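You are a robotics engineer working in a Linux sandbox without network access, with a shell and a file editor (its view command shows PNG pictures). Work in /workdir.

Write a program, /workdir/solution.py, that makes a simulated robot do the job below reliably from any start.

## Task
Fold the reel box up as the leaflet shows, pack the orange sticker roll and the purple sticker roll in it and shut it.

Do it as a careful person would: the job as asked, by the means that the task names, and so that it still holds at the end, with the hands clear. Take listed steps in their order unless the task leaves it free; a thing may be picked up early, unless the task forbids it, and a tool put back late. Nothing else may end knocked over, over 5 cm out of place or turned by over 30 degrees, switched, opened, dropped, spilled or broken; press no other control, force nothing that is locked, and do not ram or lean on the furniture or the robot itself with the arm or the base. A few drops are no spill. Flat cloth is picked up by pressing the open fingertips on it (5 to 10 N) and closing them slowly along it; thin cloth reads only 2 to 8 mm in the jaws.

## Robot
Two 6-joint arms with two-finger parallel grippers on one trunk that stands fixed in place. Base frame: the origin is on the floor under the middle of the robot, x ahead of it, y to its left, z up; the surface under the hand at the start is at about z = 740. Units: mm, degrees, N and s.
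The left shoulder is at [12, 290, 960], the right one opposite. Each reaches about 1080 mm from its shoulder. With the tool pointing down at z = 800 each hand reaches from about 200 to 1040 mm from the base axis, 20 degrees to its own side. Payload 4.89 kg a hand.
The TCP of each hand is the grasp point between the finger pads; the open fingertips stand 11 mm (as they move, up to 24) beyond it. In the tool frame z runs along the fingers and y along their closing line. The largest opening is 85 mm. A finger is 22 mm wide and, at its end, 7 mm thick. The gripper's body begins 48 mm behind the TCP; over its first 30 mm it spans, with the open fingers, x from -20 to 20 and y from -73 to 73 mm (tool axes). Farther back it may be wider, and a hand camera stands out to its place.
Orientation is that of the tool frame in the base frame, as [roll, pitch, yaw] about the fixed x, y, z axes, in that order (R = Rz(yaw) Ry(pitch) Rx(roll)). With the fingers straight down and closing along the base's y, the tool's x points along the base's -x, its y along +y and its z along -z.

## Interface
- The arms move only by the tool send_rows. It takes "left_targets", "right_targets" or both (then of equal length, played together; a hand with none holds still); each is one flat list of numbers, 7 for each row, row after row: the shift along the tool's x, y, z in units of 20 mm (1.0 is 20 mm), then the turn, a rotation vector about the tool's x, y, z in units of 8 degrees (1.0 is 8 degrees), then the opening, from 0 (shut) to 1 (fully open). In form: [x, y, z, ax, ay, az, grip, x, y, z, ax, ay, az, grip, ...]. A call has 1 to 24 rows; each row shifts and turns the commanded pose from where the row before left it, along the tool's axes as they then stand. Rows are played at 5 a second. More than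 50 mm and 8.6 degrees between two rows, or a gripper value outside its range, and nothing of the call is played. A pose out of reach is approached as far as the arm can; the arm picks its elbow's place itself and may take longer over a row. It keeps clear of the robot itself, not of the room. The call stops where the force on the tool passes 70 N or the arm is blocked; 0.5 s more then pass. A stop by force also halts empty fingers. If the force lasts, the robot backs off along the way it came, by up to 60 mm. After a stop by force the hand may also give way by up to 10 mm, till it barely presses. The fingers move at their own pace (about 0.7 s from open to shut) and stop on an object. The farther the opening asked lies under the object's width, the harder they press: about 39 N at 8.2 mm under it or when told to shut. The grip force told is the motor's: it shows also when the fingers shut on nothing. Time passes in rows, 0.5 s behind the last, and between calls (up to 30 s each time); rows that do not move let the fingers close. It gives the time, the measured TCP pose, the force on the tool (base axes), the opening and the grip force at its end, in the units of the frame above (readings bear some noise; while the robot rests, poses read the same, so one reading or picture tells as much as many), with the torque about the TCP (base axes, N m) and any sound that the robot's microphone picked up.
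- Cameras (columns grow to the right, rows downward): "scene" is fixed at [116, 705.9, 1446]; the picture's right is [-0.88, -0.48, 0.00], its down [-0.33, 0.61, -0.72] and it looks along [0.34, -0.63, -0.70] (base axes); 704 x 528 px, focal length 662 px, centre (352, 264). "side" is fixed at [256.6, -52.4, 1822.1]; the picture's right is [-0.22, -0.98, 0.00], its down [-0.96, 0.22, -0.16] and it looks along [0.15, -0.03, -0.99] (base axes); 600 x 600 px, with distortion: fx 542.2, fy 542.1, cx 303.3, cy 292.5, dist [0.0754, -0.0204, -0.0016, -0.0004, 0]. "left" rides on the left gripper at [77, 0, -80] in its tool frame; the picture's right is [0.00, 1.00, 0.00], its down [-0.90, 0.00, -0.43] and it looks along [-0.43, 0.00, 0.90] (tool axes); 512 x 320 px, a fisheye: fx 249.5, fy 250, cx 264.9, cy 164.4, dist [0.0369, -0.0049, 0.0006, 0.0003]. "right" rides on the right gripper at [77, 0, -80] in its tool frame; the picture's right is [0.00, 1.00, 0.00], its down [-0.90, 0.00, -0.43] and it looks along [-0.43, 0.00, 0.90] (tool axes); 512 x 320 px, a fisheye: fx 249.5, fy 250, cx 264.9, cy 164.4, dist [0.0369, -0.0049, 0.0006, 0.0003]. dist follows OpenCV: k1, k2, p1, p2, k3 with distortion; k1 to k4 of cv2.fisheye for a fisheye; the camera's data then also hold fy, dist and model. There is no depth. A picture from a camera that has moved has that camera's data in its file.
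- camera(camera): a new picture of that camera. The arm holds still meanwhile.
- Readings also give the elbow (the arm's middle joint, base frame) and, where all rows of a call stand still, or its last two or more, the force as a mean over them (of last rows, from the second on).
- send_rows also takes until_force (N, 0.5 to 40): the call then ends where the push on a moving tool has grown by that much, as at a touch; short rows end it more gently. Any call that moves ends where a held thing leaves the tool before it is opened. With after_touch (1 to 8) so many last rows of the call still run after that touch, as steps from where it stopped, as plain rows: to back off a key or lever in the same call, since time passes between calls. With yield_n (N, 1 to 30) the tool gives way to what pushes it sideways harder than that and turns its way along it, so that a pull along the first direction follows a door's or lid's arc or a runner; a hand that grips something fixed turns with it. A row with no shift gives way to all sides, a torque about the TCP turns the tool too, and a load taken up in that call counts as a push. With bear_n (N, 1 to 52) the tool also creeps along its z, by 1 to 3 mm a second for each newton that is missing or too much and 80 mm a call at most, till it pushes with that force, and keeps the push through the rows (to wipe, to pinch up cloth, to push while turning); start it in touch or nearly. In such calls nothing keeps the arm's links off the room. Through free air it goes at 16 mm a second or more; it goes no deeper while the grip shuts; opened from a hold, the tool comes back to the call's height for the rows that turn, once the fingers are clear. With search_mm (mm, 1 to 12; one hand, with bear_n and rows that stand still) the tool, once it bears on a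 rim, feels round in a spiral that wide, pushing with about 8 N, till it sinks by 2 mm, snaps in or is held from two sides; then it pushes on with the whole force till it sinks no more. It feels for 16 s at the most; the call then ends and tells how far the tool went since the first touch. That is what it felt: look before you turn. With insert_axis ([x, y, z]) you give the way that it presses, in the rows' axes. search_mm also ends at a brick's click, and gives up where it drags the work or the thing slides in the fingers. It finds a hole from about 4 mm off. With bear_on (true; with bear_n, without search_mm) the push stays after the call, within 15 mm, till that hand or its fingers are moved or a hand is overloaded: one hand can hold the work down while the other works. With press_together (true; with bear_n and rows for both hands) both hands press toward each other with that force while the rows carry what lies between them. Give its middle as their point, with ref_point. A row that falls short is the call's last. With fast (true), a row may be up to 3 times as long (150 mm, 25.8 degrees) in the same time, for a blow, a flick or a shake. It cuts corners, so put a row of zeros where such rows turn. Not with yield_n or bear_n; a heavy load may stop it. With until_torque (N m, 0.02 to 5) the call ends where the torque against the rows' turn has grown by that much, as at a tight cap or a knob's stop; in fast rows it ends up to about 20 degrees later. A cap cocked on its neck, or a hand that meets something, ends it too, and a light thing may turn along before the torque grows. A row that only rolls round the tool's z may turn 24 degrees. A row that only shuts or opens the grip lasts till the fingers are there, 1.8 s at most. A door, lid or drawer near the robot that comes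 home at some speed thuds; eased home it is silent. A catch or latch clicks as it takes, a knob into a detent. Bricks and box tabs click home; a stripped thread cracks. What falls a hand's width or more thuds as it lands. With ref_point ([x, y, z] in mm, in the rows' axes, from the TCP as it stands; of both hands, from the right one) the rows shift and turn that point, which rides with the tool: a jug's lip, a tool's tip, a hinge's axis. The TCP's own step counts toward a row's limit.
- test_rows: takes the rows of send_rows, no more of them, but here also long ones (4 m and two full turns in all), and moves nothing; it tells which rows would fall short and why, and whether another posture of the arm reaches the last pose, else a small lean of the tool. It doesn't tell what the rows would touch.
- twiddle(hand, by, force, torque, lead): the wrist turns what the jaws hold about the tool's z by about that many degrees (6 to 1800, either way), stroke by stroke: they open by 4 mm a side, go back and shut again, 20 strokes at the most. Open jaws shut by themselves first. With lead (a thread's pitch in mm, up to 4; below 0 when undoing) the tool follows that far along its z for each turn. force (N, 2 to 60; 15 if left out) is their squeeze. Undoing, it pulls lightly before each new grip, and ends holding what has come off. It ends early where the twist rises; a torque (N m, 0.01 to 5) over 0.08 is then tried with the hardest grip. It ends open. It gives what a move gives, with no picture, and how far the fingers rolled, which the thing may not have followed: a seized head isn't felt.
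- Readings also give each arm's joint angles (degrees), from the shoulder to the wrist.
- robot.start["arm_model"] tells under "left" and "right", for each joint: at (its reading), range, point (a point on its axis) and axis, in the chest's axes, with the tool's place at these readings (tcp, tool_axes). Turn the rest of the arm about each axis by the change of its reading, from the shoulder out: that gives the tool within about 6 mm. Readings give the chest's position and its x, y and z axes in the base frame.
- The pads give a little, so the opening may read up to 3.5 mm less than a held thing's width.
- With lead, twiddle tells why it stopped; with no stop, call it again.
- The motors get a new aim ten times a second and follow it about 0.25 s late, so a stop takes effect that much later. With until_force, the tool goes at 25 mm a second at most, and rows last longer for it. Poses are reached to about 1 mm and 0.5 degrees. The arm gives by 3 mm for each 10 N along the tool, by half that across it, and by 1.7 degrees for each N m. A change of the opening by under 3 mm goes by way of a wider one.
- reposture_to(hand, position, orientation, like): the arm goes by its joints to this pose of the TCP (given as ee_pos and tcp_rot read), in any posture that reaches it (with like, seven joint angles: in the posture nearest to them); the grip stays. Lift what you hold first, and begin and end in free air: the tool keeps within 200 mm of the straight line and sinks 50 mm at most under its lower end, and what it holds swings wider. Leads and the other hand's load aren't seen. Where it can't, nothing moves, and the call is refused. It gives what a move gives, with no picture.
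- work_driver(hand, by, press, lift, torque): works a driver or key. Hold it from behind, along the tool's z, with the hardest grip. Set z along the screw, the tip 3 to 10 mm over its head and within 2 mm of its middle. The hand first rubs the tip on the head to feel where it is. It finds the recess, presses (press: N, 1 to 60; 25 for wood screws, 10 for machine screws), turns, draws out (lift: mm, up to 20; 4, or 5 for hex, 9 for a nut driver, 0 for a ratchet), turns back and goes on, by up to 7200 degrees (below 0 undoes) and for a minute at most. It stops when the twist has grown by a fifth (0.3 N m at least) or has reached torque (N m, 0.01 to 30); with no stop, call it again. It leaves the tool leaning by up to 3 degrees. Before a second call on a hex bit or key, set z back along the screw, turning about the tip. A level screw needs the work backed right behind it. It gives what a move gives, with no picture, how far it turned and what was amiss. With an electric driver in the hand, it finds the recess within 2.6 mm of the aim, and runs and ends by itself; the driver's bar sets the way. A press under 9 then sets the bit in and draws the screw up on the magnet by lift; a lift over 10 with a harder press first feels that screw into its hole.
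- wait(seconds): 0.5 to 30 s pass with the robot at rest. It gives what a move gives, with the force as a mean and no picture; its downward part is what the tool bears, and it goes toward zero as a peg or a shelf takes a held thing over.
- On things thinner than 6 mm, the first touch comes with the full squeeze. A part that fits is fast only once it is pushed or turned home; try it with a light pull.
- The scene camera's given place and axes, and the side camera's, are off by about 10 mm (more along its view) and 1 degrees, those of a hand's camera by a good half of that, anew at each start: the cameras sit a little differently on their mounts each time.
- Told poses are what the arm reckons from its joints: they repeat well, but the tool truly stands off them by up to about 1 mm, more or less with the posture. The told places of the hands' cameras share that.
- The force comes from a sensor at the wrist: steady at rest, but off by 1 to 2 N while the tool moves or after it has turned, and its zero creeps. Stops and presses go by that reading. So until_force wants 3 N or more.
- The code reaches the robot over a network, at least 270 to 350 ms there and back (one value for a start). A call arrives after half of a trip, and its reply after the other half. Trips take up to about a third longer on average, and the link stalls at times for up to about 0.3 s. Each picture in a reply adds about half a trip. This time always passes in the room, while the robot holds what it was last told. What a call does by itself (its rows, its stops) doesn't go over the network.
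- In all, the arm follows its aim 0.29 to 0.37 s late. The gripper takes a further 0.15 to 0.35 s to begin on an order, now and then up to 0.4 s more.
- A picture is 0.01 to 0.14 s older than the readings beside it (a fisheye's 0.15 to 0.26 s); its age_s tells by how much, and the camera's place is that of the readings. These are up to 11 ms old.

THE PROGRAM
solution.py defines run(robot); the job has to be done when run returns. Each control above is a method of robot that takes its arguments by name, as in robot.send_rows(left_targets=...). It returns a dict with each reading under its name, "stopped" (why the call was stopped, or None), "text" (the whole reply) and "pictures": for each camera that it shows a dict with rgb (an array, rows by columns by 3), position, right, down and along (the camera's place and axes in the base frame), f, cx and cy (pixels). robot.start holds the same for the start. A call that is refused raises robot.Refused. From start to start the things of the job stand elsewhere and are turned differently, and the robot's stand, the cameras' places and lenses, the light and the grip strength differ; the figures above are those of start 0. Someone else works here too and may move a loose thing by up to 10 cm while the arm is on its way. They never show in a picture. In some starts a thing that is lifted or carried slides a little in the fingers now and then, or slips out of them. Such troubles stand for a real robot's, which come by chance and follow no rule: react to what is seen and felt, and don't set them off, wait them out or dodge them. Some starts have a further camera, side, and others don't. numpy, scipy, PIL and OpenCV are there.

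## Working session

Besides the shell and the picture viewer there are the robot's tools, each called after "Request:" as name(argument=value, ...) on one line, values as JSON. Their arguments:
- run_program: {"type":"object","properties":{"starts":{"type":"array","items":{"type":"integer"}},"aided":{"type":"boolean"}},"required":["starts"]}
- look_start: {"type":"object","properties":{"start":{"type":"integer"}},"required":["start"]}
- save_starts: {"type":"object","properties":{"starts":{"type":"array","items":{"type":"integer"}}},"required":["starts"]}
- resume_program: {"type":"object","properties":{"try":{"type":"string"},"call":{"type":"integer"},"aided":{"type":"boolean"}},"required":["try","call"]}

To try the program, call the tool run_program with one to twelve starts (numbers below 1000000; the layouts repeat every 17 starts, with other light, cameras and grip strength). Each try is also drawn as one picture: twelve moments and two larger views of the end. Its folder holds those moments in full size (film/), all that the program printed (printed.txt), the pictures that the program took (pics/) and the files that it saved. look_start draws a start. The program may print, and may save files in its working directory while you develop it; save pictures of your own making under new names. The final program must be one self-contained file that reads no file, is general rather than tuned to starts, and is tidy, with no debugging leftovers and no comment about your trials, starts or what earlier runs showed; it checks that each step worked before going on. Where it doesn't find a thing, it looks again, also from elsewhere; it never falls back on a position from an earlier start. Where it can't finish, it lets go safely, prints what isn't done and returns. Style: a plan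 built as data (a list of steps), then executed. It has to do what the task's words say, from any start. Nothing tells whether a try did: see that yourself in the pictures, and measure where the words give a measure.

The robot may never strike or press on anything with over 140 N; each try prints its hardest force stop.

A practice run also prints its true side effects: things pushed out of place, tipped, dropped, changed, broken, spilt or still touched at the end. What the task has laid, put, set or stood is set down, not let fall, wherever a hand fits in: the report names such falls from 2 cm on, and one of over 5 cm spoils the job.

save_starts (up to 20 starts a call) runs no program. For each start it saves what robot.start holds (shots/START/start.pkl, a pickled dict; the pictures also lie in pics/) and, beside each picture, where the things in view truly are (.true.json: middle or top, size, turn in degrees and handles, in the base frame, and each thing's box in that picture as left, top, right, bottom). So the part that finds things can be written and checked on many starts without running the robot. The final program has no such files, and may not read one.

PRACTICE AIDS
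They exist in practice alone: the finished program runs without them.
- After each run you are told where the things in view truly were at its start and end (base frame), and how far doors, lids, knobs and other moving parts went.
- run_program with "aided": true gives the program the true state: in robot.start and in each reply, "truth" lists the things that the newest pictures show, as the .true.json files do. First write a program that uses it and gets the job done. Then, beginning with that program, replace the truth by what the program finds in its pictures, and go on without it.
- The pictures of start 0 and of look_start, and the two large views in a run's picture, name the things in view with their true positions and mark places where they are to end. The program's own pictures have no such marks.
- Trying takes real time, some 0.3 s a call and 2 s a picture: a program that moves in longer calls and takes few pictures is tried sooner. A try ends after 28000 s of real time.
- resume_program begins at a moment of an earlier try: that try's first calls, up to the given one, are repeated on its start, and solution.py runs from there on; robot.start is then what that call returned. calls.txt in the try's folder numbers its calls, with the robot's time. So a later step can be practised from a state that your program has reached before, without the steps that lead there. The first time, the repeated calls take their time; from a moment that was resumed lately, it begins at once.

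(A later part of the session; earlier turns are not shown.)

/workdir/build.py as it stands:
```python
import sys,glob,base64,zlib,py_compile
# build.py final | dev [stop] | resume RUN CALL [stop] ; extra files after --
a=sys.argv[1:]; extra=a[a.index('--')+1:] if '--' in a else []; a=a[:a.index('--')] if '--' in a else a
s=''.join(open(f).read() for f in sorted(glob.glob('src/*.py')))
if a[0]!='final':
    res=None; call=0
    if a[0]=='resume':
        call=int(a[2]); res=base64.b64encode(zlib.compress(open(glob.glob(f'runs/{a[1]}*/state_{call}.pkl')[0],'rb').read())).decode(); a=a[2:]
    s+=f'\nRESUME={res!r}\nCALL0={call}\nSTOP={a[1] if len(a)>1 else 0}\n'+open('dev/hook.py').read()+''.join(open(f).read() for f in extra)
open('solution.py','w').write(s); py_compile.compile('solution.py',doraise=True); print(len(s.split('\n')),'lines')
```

Request:
run_program(starts=[407,408,412,414,405,410], aided=true)

```text
start 407: the program ran to its end; ended at 146 s after 71 calls; force stops 0; side effects: none; picture: runs/090_start407/film.png
truly, at the start (base frame, mm): reel box middle [402.0, 170.0, 741.0], turned -25.0 degrees; sticker roll middle [304.0, -164.0, 750.0], turned 114.0 degrees; reel box inside top [403.0, 172.0, 743.0], turned -25.0 degrees; sticker roll middle [474.0, -121.0, 750.0], turned -122.0 degrees; reel box right lid wing middle [567.0, 319.0, 741.0], turned to 0.0 degrees (shut 90.0, open 0.0); reel box lid flap middle [524.0, 438.0, 741.0], turned to 0.0 degrees (shut 90.0, open 0.0); leaflet middle [696.0, 169.0, 873.0], turned -105.0 degrees; reel box lid middle [485.0, 353.0, 741.0], turned to 0.0 degrees (shut 90.0, open 0.0); reel box right back ear middle [534.0, 223.0, 741.0], turned to 0.0 degrees (shut 90.0, open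 0.0); reel box right front ear middle [447.0, 34.0, 741.0], turned to -0.0 degrees (shut 90.0, open 0.0); reel box left lid wing middle [407.0, 392.0, 741.0], turned to 0.0 degrees (shut 90.0, open 0.0); reel box back wall middle [445.0, 264.0, 741.0], turned to -0.0 degrees (shut 90.0, open 0.0); reel box inner wall middle [336.0, 26.0, 741.0], turned to 0.0 degrees (shut 90.0, open 0.0); reel box left back ear middle [355.0, 304.0, 741.0], turned to 0.0 degrees (shut 90.0, open 0.0); reel box wall top middle [348.0, 51.0, 741.0], turned to -0.0 degrees (shut 90.0, open 0.0); reel box front wall middle [359.0, 76.0, 741.0], turned to -0.0 degrees (shut 90.0, open 0.0)
truly, at the end (base frame, mm): reel box middle [405.0, 170.0, 741.0], turned -24.0 degrees; sticker roll middle [304.0, -164.0, 750.0], turned 114.0 degrees; reel box inside top [405.0, 172.0, 743.0], turned -24.0 degrees; sticker roll middle [474.0, -121.0, 750.0], turned -122.0 degrees; reel box left front ear middle [281.0, 119.0, 767.0], turned to -42.8 degrees (shut 90.0, open 0.0); reel box right front ear middle [448.0, 44.0, 767.0], turned to -42.2 degrees (shut 90.0, open 0.0); reel box front wall middle [363.0, 76.0, 742.0], turned to 0.1 degrees (shut 90.0, open 0.0); reel box lid middle [487.0, 354.0, 742.0], turned to -0.1 degrees (shut 90.0, open 0.0); reel box wall top middle [351.0, 51.0, 742.0], turned to -0.0 degrees (shut 90.0, open 0.0); reel box left side middle [339.0, 199.0, 766.0], turned to 95.2 degrees (shut 90.0, open 0.0); reel box right side middle [470.0, 141.0, 766.0], turned to 95.0 degrees (shut 90.0, open 0.0); reel box inner wall middle [340.0, 26.0, 742.0], turned to -0.0 degrees (shut 90.0, open 0.0); reel box left back ear middle [362.0, 294.0, 767.0], turned to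 -42.8 degrees (shut 90.0, open 0.0); reel box right back ear middle [526.0, 220.0, 767.0], turned to -42.3 degrees (shut 90.0, open 0.0); reel box left lid wing middle [408.0, 392.0, 742.0], turned to 0.0 degrees (shut 90.0, open 0.0); reel box right lid wing middle [569.0, 320.0, 742.0], turned to 0.0 degrees (shut 90.0, open 0.0)
truly, parts that move: reel box right lid wing turns from 90 (shut) to 0 (open) degrees: 0 at the start, 0 to 0 on the way, 0 at the end; reel box lid flap turns from 90 (shut) to 0 (open) degrees: 0 at the start, 0 to 0 on the way, 0 at the end; reel box lid turns from 90 (shut) to 0 (open) degrees: 0 at the start, -0.2 to 0 on the way, -0.1 at the end; reel box right back ear turns from 90 (shut) to 0 (open) degrees: 0 at the start, -74.8 to 0.1 on the way, -42.3 at the end; reel box right front ear turns from 90 (shut) to 0 (open) degrees: -0 at the start, -74.9 to -0 on the way, -42.2 at the end; reel box left lid wing turns from 90 (shut) to 0 (open) degrees: 0 at the start, 0 to 0 on the way, 0 at the end; reel box back wall turns from 90 (shut) to 0 (open) degrees: -0 at the start, -0 to 0.3 on the way, 0.1 at the end; reel box inner wall turns from 90 (shut) to 0 (open) degrees: 0 at the start, 0 to 0 on the way, -0 at the end
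The box is folded, packed and shut.

start 408: the program ran to its end; ended at 167 s after 87 calls; force stops 0; side effects: none; picture: runs/090_start408/film.png
truly, at the start (base frame, mm): reel box middle [329.0, 63.0, 741.0], turned -17.0 degrees; sticker roll middle [436.0, -152.0, 750.0], turned -94.0 degrees; reel box inside top [329.0, 65.0, 743.0], turned -17.0 degrees; sticker roll middle [472.0, -287.0, 750.0], turned -150.0 degrees; leaflet middle [707.0, 197.0, 873.0], turned -108.0 degrees; reel box right back ear middle [452.0, 134.0, 741.0], turned to 0.0 degrees (shut 90.0, open 0.0); reel box right lid wing middle [471.0, 234.0, 741.0], turned to 0.0 degrees (shut 90.0, open 0.0); reel box right side middle [423.0, 35.0, 741.0], turned to -0.0 degrees (shut 90.0, open 0.0); reel box back wall middle [358.0, 162.0, 741.0], turned to -0.0 degrees (shut 90.0, open 0.0); reel box lid middle [386.0, 256.0, 741.0], turned to 0.0 degrees (shut 90.0, open 0.0); reel box lid flap middle [413.0, 346.0, 741.0], turned to 0.0 degrees (shut 90.0, open 0.0); reel box right front ear middle [393.0, -65.0, 741.0], turned to -0.0 degrees (shut 90.0, open 0.0); reel box left lid wing middle [303.0, 284.0, 741.0], turned to 0.0 degrees (shut 90.0, open 0.0); reel box left back ear middle [264.0, 190.0, 741.0], turned to 0.0 degrees (shut 90.0, open 0.0); reel box front wall middle [299.0, -36.0, 741.0], turned to -0.0 degrees (shut 90.0, open 0.0); reel box left side middle [235.0, 91.0, 741.0], turned to -0.0 degrees (shut 90.0, open 0.0)
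truly, at the end (base frame, mm): reel box middle [361.0, 63.0, 741.0], turned -17.0 degrees; sticker roll middle [436.0, -152.0, 750.0], turned -94.0 degrees; reel box inside top [362.0, 65.0, 743.0], turned -17.0 degrees; sticker roll middle [472.0, -287.0, 750.0], turned -150.0 degrees; reel box left front ear middle [246.0, -4.0, 767.0], turned to -42.6 degrees (shut 90.0, open 0.0); reel box right front ear middle [421.0, -56.0, 767.0], turned to -41.9 degrees (shut 90.0, open 0.0); reel box lid middle [418.0, 256.0, 742.0], turned to -0.0 degrees (shut 90.0, open 0.0); reel box front wall middle [332.0, -36.0, 742.0], turned to 0.0 degrees (shut 90.0, open 0.0); reel box wall top middle [324.0, -62.0, 742.0], turned to -0.0 degrees (shut 90.0, open 0.0); reel box left side middle [292.0, 84.0, 766.0], turned to 95.1 degrees (shut 90.0, open 0.0); reel box right side middle [430.0, 43.0, 766.0], turned to 94.9 degrees (shut 90.0, open 0.0); reel box inner wall middle [316.0, -88.0, 742.0], turned to -0.0 degrees (shut 90.0, open 0.0); reel box left back ear middle [302.0, 181.0, 767.0], turned to -42.6 degrees (shut 90.0, open 0.0); reel box right back ear middle [475.0, 129.0, 767.0], turned to -41.9 degrees (shut 90.0, open 0.0); reel box left lid wing middle [335.0, 284.0, 742.0], turned to 0.0 degrees (shut 90.0, open 0.0); reel box right lid wing middle [504.0, 234.0, 742.0], turned to 0.0 degrees (shut 90.0, open 0.0)
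truly, parts that move: reel box right back ear turns from 90 (shut) to 0 (open) degrees: 0 at the start, -74.3 to 0.1 on the way, -41.9 at the end; reel box right lid wing turns from 90 (shut) to 0 (open) degrees: 0 at the start, 0 to 0 on the way, 0 at the end; reel box right side turns from 90 (shut) to 0 (open) degrees: -0 at the start, -0 to 159.5 on the way, 94.9 at the end; reel box back wall turns from 90 (shut) to 0 (open) degrees: -0 at the start, -0 to 0.3 on the way, 0 at the end; reel box lid turns from 90 (shut) to 0 (open) degrees: 0 at the start, -0.2 to 0 on the way, -0 at the end; reel box lid flap turns from 90 (shut) to 0 (open) degrees: 0 at the start, 0 to 0 on the way, 0 at the end; reel box right front ear turns from 90 (shut) to 0 (open) degrees: -0 at the start, -74.4 to -0 on the way, -41.9 at the end; reel box left lid wing turns from 90 (shut) to 0 (open) degrees: 0 at the start, 0 to 0 on the way, 0 at the end
The box is folded, packed and shut.

start 412: the program ran to its end; ended at 144 s after 70 calls; force stops 0; side effects: none; picture: runs/090_start412/film.png
truly, at the start (base frame, mm): reel box middle [730.0, 169.0, 741.0], turned -62.0 degrees; sticker roll middle [498.0, -54.0, 750.0], turned 141.0 degrees; reel box inside top [731.0, 170.0, 743.0], turned -62.0 degrees; sticker roll middle [636.0, -109.0, 750.0], turned 105.0 degrees; reel box left front ear middle [591.0, 205.0, 741.0], turned to -0.0 degrees (shut 90.0, open 0.0); reel box left side middle [683.0, 256.0, 741.0], turned to -0.0 degrees (shut 90.0, open 0.0); reel box front wall middle [639.0, 120.0, 741.0], turned to -0.0 degrees (shut 90.0, open 0.0); reel box wall top middle [615.0, 107.0, 741.0], turned to -0.0 degrees (shut 90.0,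 open 0.0); reel box inner wall middle [591.0, 94.0, 741.0], turned to 0.0 degrees (shut 90.0, open 0.0); reel box left back ear middle [773.0, 304.0, 741.0], turned to 0.0 degrees (shut 90.0, open 0.0); reel box right front ear middle [684.0, 33.0, 741.0], turned to -0.0 degrees (shut 90.0, open 0.0); reel box back wall middle [821.0, 218.0, 741.0], turned to -0.0 degrees (shut 90.0, open 0.0); reel box right side middle [777.0, 83.0, 741.0], turned to -0.0 degrees (shut 90.0, open 0.0); reel box right back ear middle [867.0, 132.0, 741.0], turned to 0.0 degrees (shut 90.0, open 0.0); reel box left lid wing middle [868.0, 344.0, 741.0], turned to 0.0 degrees (shut 90.0, open 0.0); reel box lid middle [907.0, 265.0, 741.0], turned to 0.0 degrees (shut 90.0, open 0.0)
truly, at the end (base frame, mm): reel box middle [732.0, 169.0, 741.0], turned -61.0 degrees; sticker roll middle [498.0, -54.0, 750.0], turned 141.0 degrees; reel box inside top [734.0, 169.0, 743.0], turned -61.0 degrees; sticker roll middle [636.0, -109.0, 750.0], turned 105.0 degrees; reel box left front ear middle [603.0, 202.0, 767.0], turned to -41.5 degrees (shut 90.0, open 0.0); reel box right front ear middle [691.0, 42.0, 767.0], turned to -41.9 degrees (shut 90.0, open 0.0); reel box left back ear middle [773.0, 294.0, 767.0], turned to -41.5 degrees (shut 90.0, open 0.0); reel box front wall middle [642.0, 119.0, 742.0], turned to 0.0 degrees (shut 90.0, open 0.0); reel box wall top middle [618.0, 106.0, 742.0], turned to -0.0 degrees (shut 90.0, open 0.0); reel box left side middle [698.0, 232.0, 766.0], turned to 94.8 degrees (shut 90.0, open 0.0); reel box lid middle [909.0, 265.0, 742.0], turned to -0.0 degrees (shut 90.0, open 0.0); reel box right side middle [767.0, 106.0, 766.0], turned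 to 94.8 degrees (shut 90.0, open 0.0); reel box inner wall middle [594.0, 93.0, 742.0], turned to -0.0 degrees (shut 90.0, open 0.0); reel box right back ear middle [860.0, 136.0, 767.0], turned to -41.9 degrees (shut 90.0, open 0.0); reel box left lid wing middle [869.0, 344.0, 742.0], turned to 0.0 degrees (shut 90.0, open 0.0); reel box back wall middle [823.0, 218.0, 742.0], turned to 0.0 degrees (shut 90.0, open 0.0)
truly, parts that move: reel box left front ear turns from 90 (shut) to 0 (open) degrees: -0 at the start, -73.6 to -0 on the way, -41.5 at the end; reel box left side turns from 90 (shut) to 0 (open) degrees: -0 at the start, -0 to 159.3 on the way, 94.8 at the end; reel box front wall turns from 90 (shut) to 0 (open) degrees: -0 at the start, -0 to 0.1 on the way, 0 at the end; reel box wall top turns from 90 (shut) to 0 (open) degrees: -0 at the start, -0 to -0 on the way, -0 at the end; reel box inner wall turns from 90 (shut) to 0 (open) degrees: 0 at the start, 0 to 0 on the way, -0 at the end; reel box left back ear turns from 90 (shut) to 0 (open) degrees: 0 at the start, -73.6 to 0.2 on the way, -41.5 at the end; reel box right front ear turns from 90 (shut) to 0 (open) degrees: -0 at the start, -74.3 to -0 on the way, -41.9 at the end; reel box back wall turns from 90 (shut) to 0 (open) degrees: -0 at the start, -0 to 0.3 on the way, 0 at the end
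The box is folded, packed and shut.

start 414: the program ran to its end; ended at 135 s after 69 calls; force stops 0; side effects: none; picture: runs/090_start414/film.png
truly, at the start (base frame, mm): reel box middle [727.0, 91.0, 741.0], turned -169.0 degrees; sticker roll middle [533.0, 25.0, 750.0], turned 76.0 degrees; reel box inside top [727.0, 90.0, 743.0], turned -169.0 degrees; sticker roll middle [595.0, -106.0, 750.0], turned 57.0 degrees; reel box inner wall middle [698.0, 246.0, 741.0], turned to 0.0 degrees (shut 90.0, open 0.0); reel box wall top middle [703.0, 220.0, 741.0], turned to -0.0 degrees (shut 90.0, open 0.0); reel box right lid wing middle [678.0, -126.0, 741.0], turned to 0.0 degrees (shut 90.0, open 0.0); reel box front wall middle [708.0, 193.0, 741.0], turned to -0.0 degrees (shut 90.0, open 0.0); reel box right front ear middle [611.0, 177.0, 741.0], turned to -0.0 degrees (shut 90.0, open 0.0); reel box lid flap middle [781.0, -198.0, 741.0], turned to 0.0 degrees (shut 90.0, open 0.0); reel box left front ear middle [804.0, 213.0, 741.0], turned to -0.0 degrees (shut 90.0, open 0.0); reel box lid middle [764.0, -106.0, 741.0], turned to 0.0 degrees (shut 90.0, open 0.0); reel box right back ear middle [650.0, -28.0, 741.0], turned to 0.0 degrees (shut 90.0, open 0.0); reel box back wall middle [746.0, -10.0, 741.0], turned to -0.0 degrees (shut 90.0, open 0.0); reel box right side middle [630.0, 73.0, 741.0], turned to -0.0 degrees (shut 90.0, open 0.0); reel box left lid wing middle [851.0, -93.0, 741.0], turned to 0.0 degrees (shut 90.0, open 0.0)
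truly, at the end (base frame, mm): reel box middle [730.0, 92.0, 742.0], turned -169.0 degrees; sticker roll middle [533.0, 25.0, 750.0], turned 76.0 degrees; reel box inside top [730.0, 91.0, 743.0], turned -169.0 degrees; sticker roll middle [595.0, -106.0, 750.0], turned 57.0 degrees; reel box right front ear middle [622.0, 171.0, 767.0], turned to -41.3 degrees (shut 90.0, open 0.0); reel box left front ear middle [802.0, 205.0, 767.0], turned to -41.2 degrees (shut 90.0, open 0.0); reel box front wall middle [711.0, 194.0, 742.0], turned to 0.0 degrees (shut 90.0, open 0.0); reel box lid middle [767.0, -105.0, 741.0], turned to 0.0 degrees (shut 90.0, open 0.0); reel box wall top middle [706.0, 221.0, 742.0], turned to -0.0 degrees (shut 90.0, open 0.0); reel box right side middle [659.0, 79.0, 766.0], turned to 94.7 degrees (shut 90.0, open 0.0); reel box left side middle [801.0, 106.0, 766.0], turned to 94.6 degrees (shut 90.0, open 0.0); reel box inner wall middle [701.0, 247.0, 742.0], turned to -0.0 degrees (shut 90.0, open 0.0); reel box right back ear middle [660.0, -19.0, 767.0], turned to -41.3 degrees (shut 90.0, open 0.0); reel box left back ear middle [836.0, 15.0, 767.0], turned to -41.3 degrees (shut 90.0, open 0.0); reel box right lid wing middle [682.0, -125.0, 742.0], turned to 0.0 degrees (shut 90.0, open 0.0); reel box left lid wing middle [854.0, -92.0, 742.0], turned to 0.0 degrees (shut 90.0, open 0.0)
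truly, parts that move: reel box inner wall turns from 90 (shut) to 0 (open) degrees: 0 at the start, 0 to 0 on the way, -0 at the end; reel box wall top turns from 90 (shut) to 0 (open) degrees: -0 at the start, -0 to -0 on the way, -0 at the end; reel box right lid wing turns from 90 (shut) to 0 (open) degrees: 0 at the start, 0 to 0 on the way, 0 at the end; reel box front wall turns from 90 (shut) to 0 (open) degrees: -0 at the start, -0 to -0 on the way, 0 at the end; reel box right front ear turns from 90 (shut) to 0 (open) degrees: -0 at the start, -73.4 to -0 on the way, -41.3 at the end; reel box lid flap turns from 90 (shut) to 0 (open) degrees: 0 at the start, 0 to 0 on the way, -0 at the end; reel box left front ear turns from 90 (shut) to 0 (open) degrees: -0 at the start, -73.4 to -0 on the way, -41.2 at the end; reel box lid turns from 90 (shut) to 0 (open) degrees: 0 at the start, -0.2 to 0 on the way, 0 at the end
The box is folded, packed and shut.

start 405: the program ran to its end; ended at 175 s after 88 calls; force stops 0; side effects: none; picture: runs/090_start405/film.png
truly, at the start (base frame, mm): reel box middle [408.0, 242.0, 741.0], turned -14.0 degrees; sticker roll middle [250.0, -195.0, 750.0], turned -154.0 degrees; reel box inside top [409.0, 243.0, 743.0], turned -14.0 degrees; sticker roll middle [480.0, -150.0, 750.0], turned -60.0 degrees; leaflet middle [711.0, 226.0, 873.0], turned -93.0 degrees; reel box right back ear middle [529.0, 317.0, 741.0], turned to 0.0 degrees (shut 90.0, open 0.0); reel box right lid wing middle [544.0, 418.0, 741.0], turned to 0.0 degrees (shut 90.0, open 0.0); reel box right side middle [504.0, 218.0, 741.0], turned to -0.0 degrees (shut 90.0, open 0.0); reel box lid middle [458.0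, 437.0, 741.0], turned to 0.0 degrees (shut 90.0, open 0.0); reel box back wall middle [434.0, 342.0, 741.0], turned to -0.0 degrees (shut 90.0, open 0.0); reel box right front ear middle [478.0, 116.0, 741.0], turned to -0.0 degrees (shut 90.0, open 0.0); reel box lid flap middle [481.0, 527.0, 741.0], turned to 0.0 degrees (shut 90.0, open 0.0); reel box inner wall middle [370.0, 89.0, 741.0], turned to 0.0 degrees (shut 90.0, open 0.0); reel box wall top middle [376.0, 115.0, 741.0], turned to -0.0 degrees (shut 90.0, open 0.0); reel box left lid wing middle [374.0, 461.0, 741.0], turned to 0.0 degrees (shut 90.0, open 0.0); reel box front wall middle [383.0, 142.0, 741.0], turned to -0.0 degrees (shut 90.0, open 0.0)
truly, at the end (base frame, mm): reel box middle [440.0, 222.0, 741.0], turned -9.0 degrees; sticker roll middle [250.0, -195.0, 750.0], turned -154.0 degrees; reel box inside top [441.0, 224.0, 743.0], turned -9.0 degrees; sticker roll middle [480.0, -150.0, 750.0], turned -60.0 degrees; reel box left front ear middle [334.0, 141.0, 767.0], turned to -42.7 degrees (shut 90.0, open 0.0); reel box right front ear middle [515.0, 111.0, 767.0], turned to -41.4 degrees (shut 90.0, open 0.0); reel box lid middle [473.0, 421.0, 742.0], turned to -0.1 degrees (shut 90.0, open 0.0); reel box front wall middle [424.0, 120.0, 742.0], turned to 0.0 degrees (shut 90.0, open 0.0); reel box wall top middle [419.0, 93.0, 742.0], turned to -0.0 degrees (shut 90.0, open 0.0); reel box left side middle [369.0, 234.0, 766.0], turned to 95.1 degrees (shut 90.0, open 0.0); reel box right side middle [511.0, 211.0, 766.0], turned to 94.7 degrees (shut 90.0, open 0.0); reel box left back ear middle [367.0, 331.0, 767.0], turned to -42.7 degrees (shut 90.0, open 0.0); reel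 box inner wall middle [415.0, 67.0, 742.0], turned to -0.0 degrees (shut 90.0, open 0.0); reel box right back ear middle [544.0, 303.0, 767.0], turned to -41.5 degrees (shut 90.0, open 0.0); reel box left lid wing middle [386.0, 438.0, 742.0], turned to 0.0 degrees (shut 90.0, open 0.0); reel box right lid wing middle [560.0, 410.0, 742.0], turned to 0.0 degrees (shut 90.0, open 0.0)
truly, parts that move: reel box right back ear turns from 90 (shut) to 0 (open) degrees: 0 at the start, -73.6 to 0.1 on the way, -41.5 at the end; reel box right lid wing turns from 90 (shut) to 0 (open) degrees: 0 at the start, 0 to 0 on the way, 0 at the end; reel box right side turns from 90 (shut) to 0 (open) degrees: -0 at the start, -0 to 159.3 on the way, 94.7 at the end; reel box lid turns from 90 (shut) to 0 (open) degrees: 0 at the start, -0.2 to 0 on the way, -0.1 at the end; reel box back wall turns from 90 (shut) to 0 (open) degrees: -0 at the start, -0 to 0.3 on the way, 0 at the end; reel box right front ear turns from 90 (shut) to 0 (open) degrees: -0 at the start, -73.7 to -0 on the way, -41.4 at the end; reel box lid flap turns from 90 (shut) to 0 (open) degrees: 0 at the start, 0 to 0 on the way, 0 at the end; reel box inner wall turns from 90 (shut) to 0 (open) degrees: 0 at the start, 0 to 0 on the way, -0 at the end
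The box is folded, packed and shut.

start 410: the program ran to its end; ended at 149 s after 73 calls; force stops 0; side effects: none; picture: runs/090_start410/film.png
truly, at the start (base frame, mm): reel box middle [645.0, 143.0, 741.0], turned 30.0 degrees; sticker roll middle [795.0, -82.0, 750.0], turned -159.0 degrees; reel box inside top [644.0, 144.0, 743.0], turned 30.0 degrees; sticker roll middle [866.0, -169.0, 750.0], turned 114.0 degrees; reel box right back ear middle [678.0, 281.0, 741.0], turned to 0.0 degrees (shut 90.0, open 0.0); reel box back wall middle [593.0, 232.0, 741.0], turned to -0.0 degrees (shut 90.0, open 0.0); reel box right side middle [729.0, 192.0, 741.0], turned to -0.0 degrees (shut 90.0, open 0.0); reel box right lid wing middle [618.0, 364.0, 741.0], turned to 0.0 degrees (shut 90.0, open 0.0); reel box lid middle [544.0, 317.0, 741.0], turned to -0.0 degrees (shut 90.0, open 0.0); reel box left back ear middle [508.0, 182.0, 741.0], turned to 0.0 degrees (shut 90.0, open 0.0); reel box right front ear middle [782.0, 101.0, 741.0], turned to -0.0 degrees (shut 90.0, open 0.0); reel box left side middle [560.0, 93.0, 741.0], turned to -0.0 degrees (shut 90.0, open 0.0); reel box front wall middle [696.0, 53.0, 741.0], turned to -0.0 degrees (shut 90.0, open 0.0); reel box left lid wing middle [466.0, 275.0, 741.0], turned to 0.0 degrees (shut 90.0, open 0.0); reel box wall top middle [710.0, 30.0, 741.0], turned to -0.0 degrees (shut 90.0, open 0.0); leaflet middle [951.0, 221.0, 873.0], turned -82.0 degrees
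truly, at the end (base frame, mm): reel box middle [647.0, 145.0, 741.0], turned 30.0 degrees; sticker roll middle [795.0, -82.0, 750.0], turned -159.0 degrees; reel box inside top [646.0, 147.0, 743.0], turned 30.0 degrees; sticker roll middle [866.0, -169.0, 750.0], turned 114.0 degrees; reel box left front ear middle [615.0, 15.0, 767.0], turned to -42.2 degrees (shut 90.0, open 0.0); reel box right front ear middle [775.0, 105.0, 767.0], turned to -41.4 degrees (shut 90.0, open 0.0); reel box front wall middle [698.0, 55.0, 742.0], turned to 0.0 degrees (shut 90.0, open 0.0); reel box lid middle [548.0, 320.0, 742.0], turned to -0.1 degrees (shut 90.0, open 0.0); reel box wall top middle [711.0, 31.0, 742.0], turned to -0.0 degrees (shut 90.0, open 0.0); reel box left side middle [584.0, 110.0, 766.0], turned to 94.9 degrees (shut 90.0, open 0.0); reel box right side middle [710.0, 181.0, 766.0], turned to 94.7 degrees (shut 90.0, open 0.0); reel box inner wall middle [725.0, 8.0, 742.0], turned to -0.0 degrees (shut 90.0, open 0.0); reel box left back ear middle [522.0, 184.0, 767.0], turned to -42.3 degrees (shut 90.0, open 0.0); reel box right back ear middle [678.0, 273.0, 767.0], turned to -41.4 degrees (shut 90.0, open 0.0); reel box left lid wing middle [470.0, 280.0, 742.0], turned to 0.0 degrees (shut 90.0, open 0.0); reel box right lid wing middle [623.0, 366.0, 742.0], turned to 0.0 degrees (shut 90.0, open 0.0)
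truly, parts that move: reel box right back ear turns from 90 (shut) to 0 (open) degrees: 0 at the start, -73.6 to 0.1 on the way, -41.4 at the end; reel box back wall turns from 90 (shut) to 0 (open) degrees: -0 at the start, -0 to 0.3 on the way, 0 at the end; reel box right side turns from 90 (shut) to 0 (open) degrees: -0 at the start, -0 to 159.3 on the way, 94.7 at the end; reel box right lid wing turns from 90 (shut) to 0 (open) degrees: 0 at the start, 0 to 0 on the way, 0 at the end; reel box lid turns from 90 (shut) to 0 (open) degrees: -0 at the start, -0.2 to -0 on the way, -0.1 at the end; reel box left back ear turns from 90 (shut) to 0 (open) degrees: 0 at the start, -74.7 to 0.2 on the way, -42.3 at the end; reel box right front ear turns from 90 (shut) to 0 (open) degrees: -0 at the start, -73.7 to -0 on the way, -41.4 at the end; reel box left side turns from 90 (shut) to 0 (open) degrees: -0 at the start, -0.1 to 159.6 on the way, 94.9 at the end
The box is folded, packed and shut.
```

```bash
cd /workdir && cp dev/final_v6.py solution.py; grep -h "LIFT\|Trouble" runs/090*/log.txt; grep -B9 -m1 LIFT runs/090_start407/log.txt | cut -c1-150
```

```text
  LIFT 54 True 0.0 [ 9. -1.  6.]
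  LIFT 54 True 4.1 [-12.   3.   7.]
  LIFT 54 True 0.2 [ 9. -3.  8.]
  LIFT 54 True 4.2 [-11.   1.   6.]
  LIFT 54 True 0.8 [10.  0.  5.]
  LIFT 54 True 3.4 [-11.   3.   8.]
  LIFT 54 True 0.8 [7. 1. 5.]
  LIFT 54 True 4.3 [-9.  0.  5.]
  LIFT 54 True 0.0 [11. -1.  7.]
  LIFT 54 True 3.4 [-7.  1.  2.]
  LIFT 54 True 0.0 [10. -1.  6.]
  LIFT 54 True 5.3 [-10.   1.   6.]
     27 r [137.1  -0.3   0.1] e[ 0.1 -0.3  0.1] F[-0.  0.  1.] w0 
     28 r [136.9  -0.4  -0.4] e[-0.1 -0.4  0.6] F[-0. -0.  1.] w0 
     29 r [136.9  -0.4  -0.6] e[-0.1 -0.4  1.4] F[ 0. -0.  4.] w0 
     30 r [136.5  -0.9  -0.4] e[-0.5 -0.8 -0.5] F[-0. -1. -0.] w0 
     31 l [-38.8  -0.3   4. ] e[ 1.2  0.  13.5] F[-6. -3. 47.] w0 
     32 r [133.1  -0.7   0.1] e[ 2.4 -0.6 -0. ] F[5. 0. 0.] w0 
     33 r [133.1  -0.8   0.5] e[ 5.6 -0.8  0.4] F[13.  0.  0.] w0 
     34 r [132.9  -0.6   1.6] e[ 8.1 -0.6  1.5] F[19.  1. -0.] w0 rs=2
     35 r [112.1  -0.5  40.1] e[ 3.7 -0.5  4.4] F[ 9. -3.  8.] w0 rs=56
  LIFT 54 True 0.2 [ 9. -3.  8.]
```

```bash
cd /workdir && python3 build.py final && rm -rf src_v7 && cp -r src src_v7 && cp solution.py dev/final_v7.py && diff dev/final_v6.py solution.py
```

```text
1466 lines
871c871
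< FINGER, EDGE_PRESS, LEAST_SLOPE = 11.0, 20.0, 42.0
---
> FINGER, SKIM, EDGE_PRESS, LEAST_SLOPE = 11.0, 0.7, 20.0, 42.0
894c894
<     """Lower the fingertip gently till it touches the table; give the height at which it does."""
---
>     """Lower the fingertip gently till it touches the table, then lift it just clear; give that height."""
906,907c906,907
<     lower(level + 0.3)
<     return level
---
>     lower(level + SKIM)
>     return level + SKIM
```

Request:
run_program(starts=[510,511,512,513,514,515,516,519,521,522,523,526])

```text
start 510: the program ran to its end; ended at 821 s after 384 calls; force stops 0; side effects: none; picture: runs/091_start510/film.png
truly, at the start (base frame, mm): reel box middle [329.0, 63.0, 741.0], turned -17.0 degrees; sticker roll middle [436.0, -152.0, 750.0], turned -94.0 degrees; reel box inside top [329.0, 65.0, 743.0], turned -17.0 degrees; sticker roll middle [472.0, -287.0, 750.0], turned -150.0 degrees; leaflet middle [707.0, 197.0, 873.0], turned -108.0 degrees; reel box right back ear middle [452.0, 134.0, 741.0], turned to 0.0 degrees (shut 90.0, open 0.0); reel box right lid wing middle [471.0, 234.0, 741.0], turned to 0.0 degrees (shut 90.0, open 0.0); reel box right side middle [423.0, 35.0, 741.0], turned to -0.0 degrees (shut 90.0, open 0.0); reel box back wall middle [358.0, 162.0, 741.0], turned to -0.0 degrees (shut 90.0, open 0.0); reel box lid middle [386.0, 256.0, 741.0], turned to 0.0 degrees (shut 90.0, open 0.0); reel box lid flap middle [413.0, 346.0, 741.0], turned to 0.0 degrees (shut 90.0, open 0.0); reel box right front ear middle [393.0, -65.0, 741.0], turned to -0.0 degrees (shut 90.0, open 0.0); reel box left lid wing middle [303.0, 284.0, 741.0], turned to 0.0 degrees (shut 90.0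, open 0.0)
truly, at the end (base frame, mm): reel box middle [386.0, 82.0, 741.0], turned -13.0 degrees; sticker roll middle [417.0, 89.0, 753.0], turned -107.0 degrees; reel box inside top [387.0, 84.0, 743.0], turned -13.0 degrees; sticker roll middle [359.0, 77.0, 753.0], turned -163.0 degrees; reel box wall top middle [369.0, 8.0, 790.0], turned to 88.4 degrees (shut 90.0, open 0.0); reel box lid middle [388.0, 89.0, 789.0], turned to 92.8 degrees (shut 90.0, open 0.0); reel box lid flap middle [371.0, 16.0, 769.0], turned to 86.8 degrees (shut 90.0, open 0.0); reel box front wall middle [368.0, 5.0, 766.0], turned to 89.4 degrees (shut 90.0, open 0.0); reel box inner wall middle [370.0, 12.0, 766.0], turned to 90.8 degrees (shut 90.0, open 0.0); reel box left front ear middle [326.0, 18.0, 765.0], turned to 89.6 degrees (shut 90.0, open 0.0); reel box right front ear middle [412.0, -2.0, 765.0], turned to 89.6 degrees (shut 90.0, open 0.0); reel box left lid wing middle [322.0, 102.0, 771.0], turned to 97.2 degrees (shut 90.0, open 0.0); reel box right lid wing middle [453.0, 71.0, 771.0], turned to 94.9 degrees (shut 90.0, open 0.0); reel box left side middle [315.0, 99.0, 766.0], turned to 91.4 degrees (shut 90.0, open 0.0); reel box right side middle [458.0, 66.0, 766.0], turned to 91.6 degrees (shut 90.0, open 0.0); reel box back wall middle [404.0, 161.0, 766.0], turned to 87.4 degrees (shut 90.0, open 0.0)
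truly, parts that move: reel box right back ear turns from 90 (shut) to 0 (open) degrees: 0 at the start, -75.5 to 157.7 on the way, 89.5 at the end; reel box right lid wing turns from 90 (shut) to 0 (open) degrees: 0 at the start, 0 to 159.9 on the way, 94.9 at the end; reel box right side turns from 90 (shut) to 0 (open) degrees: -0 at the start, -0 to 159.9 on the way, 91.6 at the end; reel box back wall turns from 90 (shut) to 0 (open) degrees: -0 at the start, -0.1 to 90.5 on the way, 87.4 at the end; reel box lid turns from 90 (shut) to 0 (open) degrees: 0 at the start, -3.7 to 92.8 on the way, 92.8 at the end; reel box lid flap turns from 90 (shut) to 0 (open) degrees: 0 at the start, 0 to 102.2 on the way, 86.8 at the end; reel box right front ear turns from 90 (shut) to 0 (open) degrees: -0 at the start, -75.5 to 158 on the way, 89.6 at the end; reel box left lid wing turns from 90 (shut) to 0 (open) degrees: 0 at the start, -1.4 to 163.9 on the way, 97.2 at the end
Done: find the blank and the rolls
Done: fold up the far side
Done: fold up the near side
Done: fold in the far front ear
Done: fold in the near front ear
Done: fold in the far back ear
Done: fold in the near back ear
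Done: set the far side upright
Done: set the near side upright
Done: lift the front wall off the table
Done: fold up the front wall
Done: roll the inner wall over and click its tabs in
Done: lift the back wall off the table
Done: stand the back wall up
Done: fold in the near wing
Done: fold in the far wing
Done: fold in the flap
Done: pack the orange roll
Done: pack the purple roll
Done: see that both rolls lie well in the box
Done: shut the lid
The box is folded, packed and shut.

start 511: the program ran to its end; ended at 796 s after 373 calls; force stops 0; side effects: none; picture: runs/091_start511/film.png
truly, at the start (base frame, mm): reel box middle [403.0, 109.0, 741.0], turned 8.0 degrees; sticker roll middle [658.0, -12.0, 750.0], turned -95.0 degrees; reel box inside top [402.0, 111.0, 743.0], turned 8.0 degrees; sticker roll middle [421.0, -157.0, 750.0], turned -146.0 degrees; leaflet middle [753.0, 296.0, 873.0], turned -93.0 degrees; reel box right lid wing middle [461.0, 324.0, 741.0], turned to 0.0 degrees (shut 90.0, open 0.0); reel box right back ear middle [485.0, 224.0, 741.0], turned to 0.0 degrees (shut 90.0, open 0.0); reel box right side middle [500.0, 123.0, 741.0], turned to -0.0 degrees (shut 90.0, open 0.0); reel box lid middle [374.0, 308.0, 741.0], turned to 0.0 degrees (shut 90.0, open 0.0); reel box back wall middle [388.0, 211.0, 741.0], turned to -0.0 degrees (shut 90.0, open 0.0); reel box lid flap middle [361.0, 401.0, 741.0], turned to 0.0 degrees (shut 90.0, open 0.0); reel box inner wall middle [425.0, -47.0, 741.0], turned to 0.0 degrees (shut 90.0, open 0.0); reel box right front ear middle [515.0, 19.0, 741.0], turned to -0.0 degrees (shut 90.0, open 0.0); reel box wall top middle [421.0, -20.0, 741.0], turned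 to -0.0 degrees (shut 90.0, open 0.0); reel box front wall middle [417.0, 7.0, 741.0], turned to -0.0 degrees (shut 90.0, open 0.0); reel box left lid wing middle [287.0, 299.0, 741.0], turned to 0.0 degrees (shut 90.0, open 0.0)
truly, at the end (base frame, mm): reel box middle [449.0, 109.0, 741.0], turned 0.0 degrees; sticker roll middle [479.0, 123.0, 753.0], turned -96.0 degrees; reel box inside top [449.0, 111.0, 743.0], turned 0.0 degrees; sticker roll middle [422.0, 99.0, 753.0], turned -146.0 degrees; reel box wall top middle [449.0, 33.0, 790.0], turned to 88.3 degrees (shut 90.0, open 0.0); reel box lid flap middle [449.0, 42.0, 769.0], turned to 86.8 degrees (shut 90.0, open 0.0); reel box lid middle [449.0, 116.0, 789.0], turned to 92.9 degrees (shut 90.0, open 0.0); reel box front wall middle [449.0, 30.0, 766.0], turned to 89.4 degrees (shut 90.0, open 0.0); reel box inner wall middle [449.0, 37.0, 766.0], turned to 90.8 degrees (shut 90.0, open 0.0); reel box left front ear middle [404.0, 34.0, 765.0], turned to 89.6 degrees (shut 90.0, open 0.0); reel box right front ear middle [493.0, 33.0, 765.0], turned to 89.6 degrees (shut 90.0, open 0.0); reel box left lid wing middle [382.0, 114.0, 771.0], turned to 96.9 degrees (shut 90.0, open 0.0); reel box right lid wing middle [517.0, 113.0, 771.0], turned to 96.5 degrees (shut 90.0, open 0.0); reel box back wall middle [450.0, 189.0, 766.0], turned to 87.4 degrees (shut 90.0, open 0.0); reel box left side middle [376.0, 110.0, 766.0], turned to 90.5 degrees (shut 90.0, open 0.0); reel box right side middle [523.0, 109.0, 766.0], turned to 91.5 degrees (shut 90.0, open 0.0)
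truly, parts that move: reel box right lid wing turns from 90 (shut) to 0 (open) degrees: 0 at the start, 0 to 162.4 on the way, 96.5 at the end; reel box right back ear turns from 90 (shut) to 0 (open) degrees: 0 at the start, -73.9 to 157.4 on the way, 89.5 at the end; reel box right side turns from 90 (shut) to 0 (open) degrees: -0 at the start, -0 to 159.4 on the way, 91.5 at the end; reel box lid turns from 90 (shut) to 0 (open) degrees: 0 at the start, -2.9 to 92.9 on the way, 92.9 at the end; reel box back wall turns from 90 (shut) to 0 (open) degrees: -0 at the start, -0.1 to 90.6 on the way, 87.4 at the end; reel box lid flap turns from 90 (shut) to 0 (open) degrees: 0 at the start, 0 to 102.6 on the way, 86.8 at the end; reel box inner wall turns from 90 (shut) to 0 (open) degrees: 0 at the start, 0 to 108.9 on the way, 90.8 at the end; reel box right front ear turns from 90 (shut) to 0 (open) degrees: -0 at the start, -73.9 to 156.6 on the way, 89.6 at the end
Done: find the blank and the rolls
Done: fold up the far side
Done: fold up the near side
Done: fold in the far front ear
Done: fold in the near front ear
Done: fold in the far back ear
Done: fold in the near back ear
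Done: set the far side upright
Done: set the near side upright
Done: lift the front wall off the table
Done: fold up the front wall
Done: roll the inner wall over and click its tabs in
Done: lift the back wall off the table
Done: stand the back wall up
Done: fold in the far wing
Done: fold in the near wing
Done: fold in the flap
Done: pack the orange roll
Done: pack the purple roll
Done: see that both rolls lie well in the box
Done: shut the lid
The box is folded, packed and shut.

start 512: the program ran to its end; ended at 822 s after 375 calls; force stops 0; side effects: none; picture: runs/091_start512/film.png
truly, at the start (base frame, mm): reel box middle [645.0, 143.0, 741.0], turned 30.0 degrees; sticker roll middle [795.0, -82.0, 750.0], turned -159.0 degrees; reel box inside top [644.0, 144.0, 743.0], turned 30.0 degrees; sticker roll middle [866.0, -169.0, 750.0], turned 114.0 degrees; reel box back wall middle [593.0, 232.0, 741.0], turned to -0.0 degrees (shut 90.0, open 0.0); reel box right back ear middle [678.0, 281.0, 741.0], turned to 0.0 degrees (shut 90.0, open 0.0); reel box right side middle [729.0, 192.0, 741.0], turned to -0.0 degrees (shut 90.0, open 0.0); reel box lid middle [544.0, 317.0, 741.0], turned to -0.0 degrees (shut 90.0, open 0.0); reel box right lid wing middle [618.0, 364.0, 741.0], turned to 0.0 degrees (shut 90.0, open 0.0); reel box left back ear middle [508.0, 182.0, 741.0], turned to 0.0 degrees (shut 90.0, open 0.0); reel box left side middle [560.0, 93.0, 741.0], turned to -0.0 degrees (shut 90.0, open 0.0); reel box left lid wing middle [466.0, 275.0, 741.0], turned to 0.0 degrees (shut 90.0, open 0.0); reel box front wall middle [696.0, 53.0, 741.0], turned to -0.0 degrees (shut 90.0, open 0.0); reel box right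 front ear middle [782.0, 101.0, 741.0], turned to -0.0 degrees (shut 90.0, open 0.0); reel box lid flap middle [497.0, 398.0, 741.0], turned to 0.0 degrees (shut 90.0, open 0.0); reel box wall top middle [710.0, 30.0, 741.0], turned to -0.0 degrees (shut 90.0, open 0.0)
truly, at the end (base frame, mm): reel box middle [595.0, 83.0, 741.0], turned 20.0 degrees; sticker roll middle [617.0, 104.0, 753.0], turned -140.0 degrees; reel box inside top [595.0, 85.0, 743.0], turned 20.0 degrees; sticker roll middle [574.0, 62.0, 753.0], turned 133.0 degrees; reel box wall top middle [621.0, 12.0, 790.0], turned to 86.5 degrees (shut 90.0, open 0.0); reel box lid middle [593.0, 90.0, 789.0], turned to 93.0 degrees (shut 90.0, open 0.0); reel box lid flap middle [618.0, 20.0, 769.0], turned to 86.6 degrees (shut 90.0, open 0.0); reel box front wall middle [622.0, 9.0, 766.0], turned to 89.4 degrees (shut 90.0, open 0.0); reel box inner wall middle [620.0, 15.0, 766.0], turned to 92.6 degrees (shut 90.0, open 0.0); reel box left front ear middle [580.0, -3.0, 765.0], turned to 89.6 degrees (shut 90.0, open 0.0); reel box right front ear middle [663.0, 27.0, 765.0], turned to 89.6 degrees (shut 90.0, open 0.0); reel box left lid wing middle [530.0, 64.0, 771.0], turned to 95.5 degrees (shut 90.0, open 0.0); reel box right lid wing middle [658.0, 110.0, 771.0], turned to 96.0 degrees (shut 90.0, open 0.0); reel box left side middle [526.0, 58.0, 766.0], turned to 91.5 degrees (shut 90.0, open 0.0); reel box right side middle [664.0, 108.0, 766.0], turned to 91.5 degrees (shut 90.0, open 0.0); reel box back wall middle [568.0, 159.0, 766.0], turned to 87.4 degrees (shut 90.0, open 0.0)
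truly, parts that move: reel box back wall turns from 90 (shut) to 0 (open) degrees: -0 at the start, -0.7 to 90.6 on the way, 87.4 at the end; reel box right back ear turns from 90 (shut) to 0 (open) degrees: 0 at the start, -73.6 to 158.7 on the way, 89.5 at the end; reel box right side turns from 90 (shut) to 0 (open) degrees: -0 at the start, -0 to 159.3 on the way, 91.5 at the end; reel box lid turns from 90 (shut) to 0 (open) degrees: -0 at the start, -4.9 to 93 on the way, 93 at the end; reel box right lid wing turns from 90 (shut) to 0 (open) degrees: 0 at the start, -1.5 to 161.9 on the way, 96 at the end; reel box left back ear turns from 90 (shut) to 0 (open) degrees: 0 at the start, -73.4 to 158.4 on the way, 89.5 at the end; reel box left side turns from 90 (shut) to 0 (open) degrees: -0 at the start, -0.1 to 159.2 on the way, 91.5 at the end; reel box left lid wing turns from 90 (shut) to 0 (open) degrees: 0 at the start, 0 to 160.9 on the way, 95.5 at the end
Done: find the blank and the rolls
Done: fold up the far side
Done: fold up the near side
Done: fold in the near front ear
Done: fold in the far back ear
Done: fold in the near back ear
Done: fold in the far front ear
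Done: set the far side upright
Done: set the near side upright
Done: lift the front wall off the table
Done: fold up the front wall
Done: roll the inner wall over and click its tabs in
Done: lift the back wall off the table
Done: stand the back wall up
Done: fold in the far wing
Done: fold in the near wing
Done: fold in the flap
Done: pack the orange roll
Done: pack the purple roll
Done: see that both rolls lie well in the box
Done: shut the lid
The box is folded, packed and shut.

start 513: the program ran to its end; ended at 827 s after 382 calls; force stops 0; side effects: none; picture: runs/091_start513/film.png
truly, at the start (base frame, mm): reel box middle [506.0, 256.0, 741.0], turned 5.0 degrees; sticker roll middle [448.0, 1.0, 750.0], turned 171.0 degrees; reel box inside top [506.0, 257.0, 743.0], turned 5.0 degrees; sticker roll middle [474.0, -110.0, 750.0], turned 41.0 degrees; reel box back wall middle [498.0, 358.0, 741.0], turned to -0.0 degrees (shut 90.0, open 0.0); reel box right back ear middle [595.0, 366.0, 741.0], turned to 0.0 degrees (shut 90.0, open 0.0); reel box inner wall middle [519.0, 98.0, 741.0], turned to 0.0 degrees (shut 90.0, open 0.0); reel box right side middle [604.0, 263.0, 741.0], turned to -0.0 degrees (shut 90.0, open 0.0); reel box left back ear middle [400.0, 350.0, 741.0], turned to 0.0 degrees (shut 90.0, open 0.0); reel box lid middle [490.0, 456.0, 741.0], turned to 0.0 degrees (shut 90.0, open 0.0); reel box left side middle [408.0, 248.0, 741.0], turned to -0.0 degrees (shut 90.0, open 0.0); reel box right lid wing middle [577.0, 466.0, 741.0], turned to 0.0 degrees (shut 90.0, open 0.0); reel box wall top middle [516.0, 125.0, 741.0], turned to -0.0 degrees (shut 90.0, open 0.0); reel box left lid wing middle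 [402.0, 452.0, 741.0], turned to 0.0 degrees (shut 90.0, open 0.0); reel box front wall middle [514.0, 153.0, 741.0], turned to -0.0 degrees (shut 90.0, open 0.0); reel box right front ear middle [612.0, 159.0, 741.0], turned to -0.0 degrees (shut 90.0, open 0.0)
truly, at the end (base frame, mm): reel box middle [496.0, 248.0, 741.0], turned -12.0 degrees; sticker roll middle [526.0, 255.0, 753.0], turned 165.0 degrees; reel box inside top [497.0, 249.0, 743.0], turned -12.0 degrees; sticker roll middle [466.0, 243.0, 753.0], turned 29.0 degrees; reel box wall top middle [481.0, 173.0, 790.0], turned to 85.1 degrees (shut 90.0, open 0.0); reel box lid middle [498.0, 255.0, 788.0], turned to 93.3 degrees (shut 90.0, open 0.0); reel box lid flap middle [483.0, 182.0, 768.0], turned to 86.3 degrees (shut 90.0, open 0.0); reel box inner wall middle [482.0, 177.0, 766.0], turned to 94.0 degrees (shut 90.0, open 0.0); reel box front wall middle [480.0, 170.0, 766.0], turned to 89.4 degrees (shut 90.0, open 0.0); reel box left front ear middle [437.0, 183.0, 765.0], turned to 89.6 degrees (shut 90.0, open 0.0); reel box right front ear middle [524.0, 165.0, 765.0], turned to 89.6 degrees (shut 90.0, open 0.0); reel box left lid wing middle [431.0, 266.0, 770.0], turned to 95.5 degrees (shut 90.0, open 0.0); reel box right lid wing middle [564.0, 238.0, 770.0], turned to 95.0 degrees (shut 90.0, open 0.0); reel box back wall middle [513.0, 326.0, 766.0], turned to 87.4 degrees (shut 90.0, open 0.0); reel box left side middle [424.0, 263.0, 766.0], turned to 90.7 degrees (shut 90.0, open 0.0); reel box right side middle [568.0, 233.0, 766.0], turned to 91.6 degrees (shut 90.0, open 0.0)
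truly, parts that move: reel box back wall turns from 90 (shut) to 0 (open) degrees: -0 at the start, -0.1 to 90.5 on the way, 87.4 at the end; reel box right back ear turns from 90 (shut) to 0 (open) degrees: 0 at the start, -74.7 to 156.1 on the way, 89.5 at the end; reel box inner wall turns from 90 (shut) to 0 (open) degrees: 0 at the start, 0 to 110 on the way, 94 at the end; reel box right side turns from 90 (shut) to 0 (open) degrees: -0 at the start, -0 to 159.6 on the way, 91.6 at the end; reel box left back ear turns from 90 (shut) to 0 (open) degrees: 0 at the start, -74.9 to 157 on the way, 89.5 at the end; reel box lid turns from 90 (shut) to 0 (open) degrees: 0 at the start, -2.4 to 93.3 on the way, 93.3 at the end; reel box left side turns from 90 (shut) to 0 (open) degrees: -0 at the start, -0.1 to 159.7 on the way, 90.7 at the end; reel box right lid wing turns from 90 (shut) to 0 (open) degrees: 0 at the start, 0 to 160.1 on the way, 95 at the end
Done: find the blank and the rolls
Done: fold up the far side
Done: fold up the near side
Done: fold in the far front ear
Done: fold in the near front ear
Done: fold in the far back ear
Done: fold in the near back ear
Done: set the far side upright
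Done: set the near side upright
Done: lift the front wall off the table
Done: fold up the front wall
Done: roll the inner wall over and click its tabs in
Done: lift the back wall off the table
Done: stand the back wall up
Done: fold in the near wing
Done: fold in the far wing
Done: fold in the flap
Done: pack the orange roll
Done: pack the purple roll
Done: see that both rolls lie well in the box
Done: shut the lid
The box is folded, packed and shut.

start 514: the program ran to its end; ended at 886 s after 404 calls; force stops 0; side effects: none; picture: runs/091_start514/film.png
truly, at the start (base frame, mm): reel box middle [730.0, 169.0, 741.0], turned -62.0 degrees; sticker roll middle [498.0, -54.0, 750.0], turned 141.0 degrees; reel box inside top [731.0, 170.0, 743.0], turned -62.0 degrees; sticker roll middle [636.0, -109.0, 750.0], turned 105.0 degrees; reel box left side middle [683.0, 256.0, 741.0], turned to -0.0 degrees (shut 90.0, open 0.0); reel box left back ear middle [773.0, 304.0, 741.0], turned to 0.0 degrees (shut 90.0, open 0.0); reel box right front ear middle [684.0, 33.0, 741.0], turned to -0.0 degrees (shut 90.0, open 0.0); reel box inner wall middle [591.0, 94.0, 741.0], turned to 0.0 degrees (shut 90.0, open 0.0); reel box left front ear middle [591.0, 205.0, 741.0], turned to -0.0 degrees (shut 90.0, open 0.0); reel box left lid wing middle [868.0, 344.0, 741.0], turned to 0.0 degrees (shut 90.0, open 0.0); reel box wall top middle [615.0, 107.0, 741.0], turned to -0.0 degrees (shut 90.0, open 0.0); reel box back wall middle [821.0, 218.0, 741.0], turned to -0.0 degrees (shut 90.0, open 0.0); reel box front wall middle [639.0, 120.0, 741.0], turned to -0.0 degrees (shut 90.0, open 0.0); reel box lid middle [907.0, 265.0, 741.0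], turned to 0.0 degrees (shut 90.0, open 0.0); reel box right side middle [777.0, 83.0, 741.0], turned to -0.0 degrees (shut 90.0, open 0.0); reel box right back ear middle [867.0, 132.0, 741.0], turned to 0.0 degrees (shut 90.0, open 0.0)
truly, at the end (base frame, mm): reel box middle [644.0, 136.0, 741.0], turned -28.0 degrees; sticker roll middle [675.0, 135.0, 753.0], turned 113.0 degrees; reel box inside top [644.0, 138.0, 743.0], turned -28.0 degrees; sticker roll middle [615.0, 138.0, 753.0], turned 77.0 degrees; reel box wall top middle [608.0, 69.0, 790.0], turned to 85.3 degrees (shut 90.0, open 0.0); reel box lid middle [647.0, 143.0, 789.0], turned to 92.9 degrees (shut 90.0, open 0.0); reel box lid flap middle [612.0, 77.0, 769.0], turned to 86.7 degrees (shut 90.0, open 0.0); reel box inner wall middle [610.0, 73.0, 766.0], turned to 93.8 degrees (shut 90.0, open 0.0); reel box front wall middle [606.0, 66.0, 766.0], turned to 89.4 degrees (shut 90.0, open 0.0); reel box left front ear middle [569.0, 90.0, 765.0], turned to 89.6 degrees (shut 90.0, open 0.0); reel box right front ear middle [647.0, 49.0, 765.0], turned to 89.6 degrees (shut 90.0, open 0.0); reel box left lid wing middle [586.0, 172.0, 771.0], turned to 95.6 degrees (shut 90.0, open 0.0); reel box right lid wing middle [705.0, 108.0, 771.0], turned to 95.7 degrees (shut 90.0, open 0.0); reel box back wall middle [681.0, 207.0, 766.0], turned to 87.4 degrees (shut 90.0, open 0.0); reel box left side middle [579.0, 171.0, 766.0], turned to 91.5 degrees (shut 90.0, open 0.0); reel box right side middle [708.0, 102.0, 766.0], turned to 91.3 degrees (shut 90.0, open 0.0)
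truly, parts that move: reel box left side turns from 90 (shut) to 0 (open) degrees: -0 at the start, -0 to 158.9 on the way, 91.5 at the end; reel box left back ear turns from 90 (shut) to 0 (open) degrees: 0 at the start, -72.4 to 157.6 on the way, 89.5 at the end; reel box right front ear turns from 90 (shut) to 0 (open) degrees: -0 at the start, -71.9 to 156.6 on the way, 89.6 at the end; reel box inner wall turns from 90 (shut) to 0 (open) degrees: 0 at the start, 0 to 108.7 on the way, 93.8 at the end; reel box left front ear turns from 90 (shut) to 0 (open) degrees: -0 at the start, -72.5 to 158.5 on the way, 89.6 at the end; reel box left lid wing turns from 90 (shut) to 0 (open) degrees: 0 at the start, -2.5 to 161.3 on the way, 95.6 at the end; reel box wall top turns from 90 (shut) to 0 (open) degrees: -0 at the start, -0.3 to 98.5 on the way, 85.3 at the end; reel box back wall turns from 90 (shut) to 0 (open) degrees: -0 at the start, -0.8 to 90.6 on the way, 87.4 at the end
Done: find the blank and the rolls
Done: fold up the far side
Done: fold up the near side
Done: fold in the far back ear
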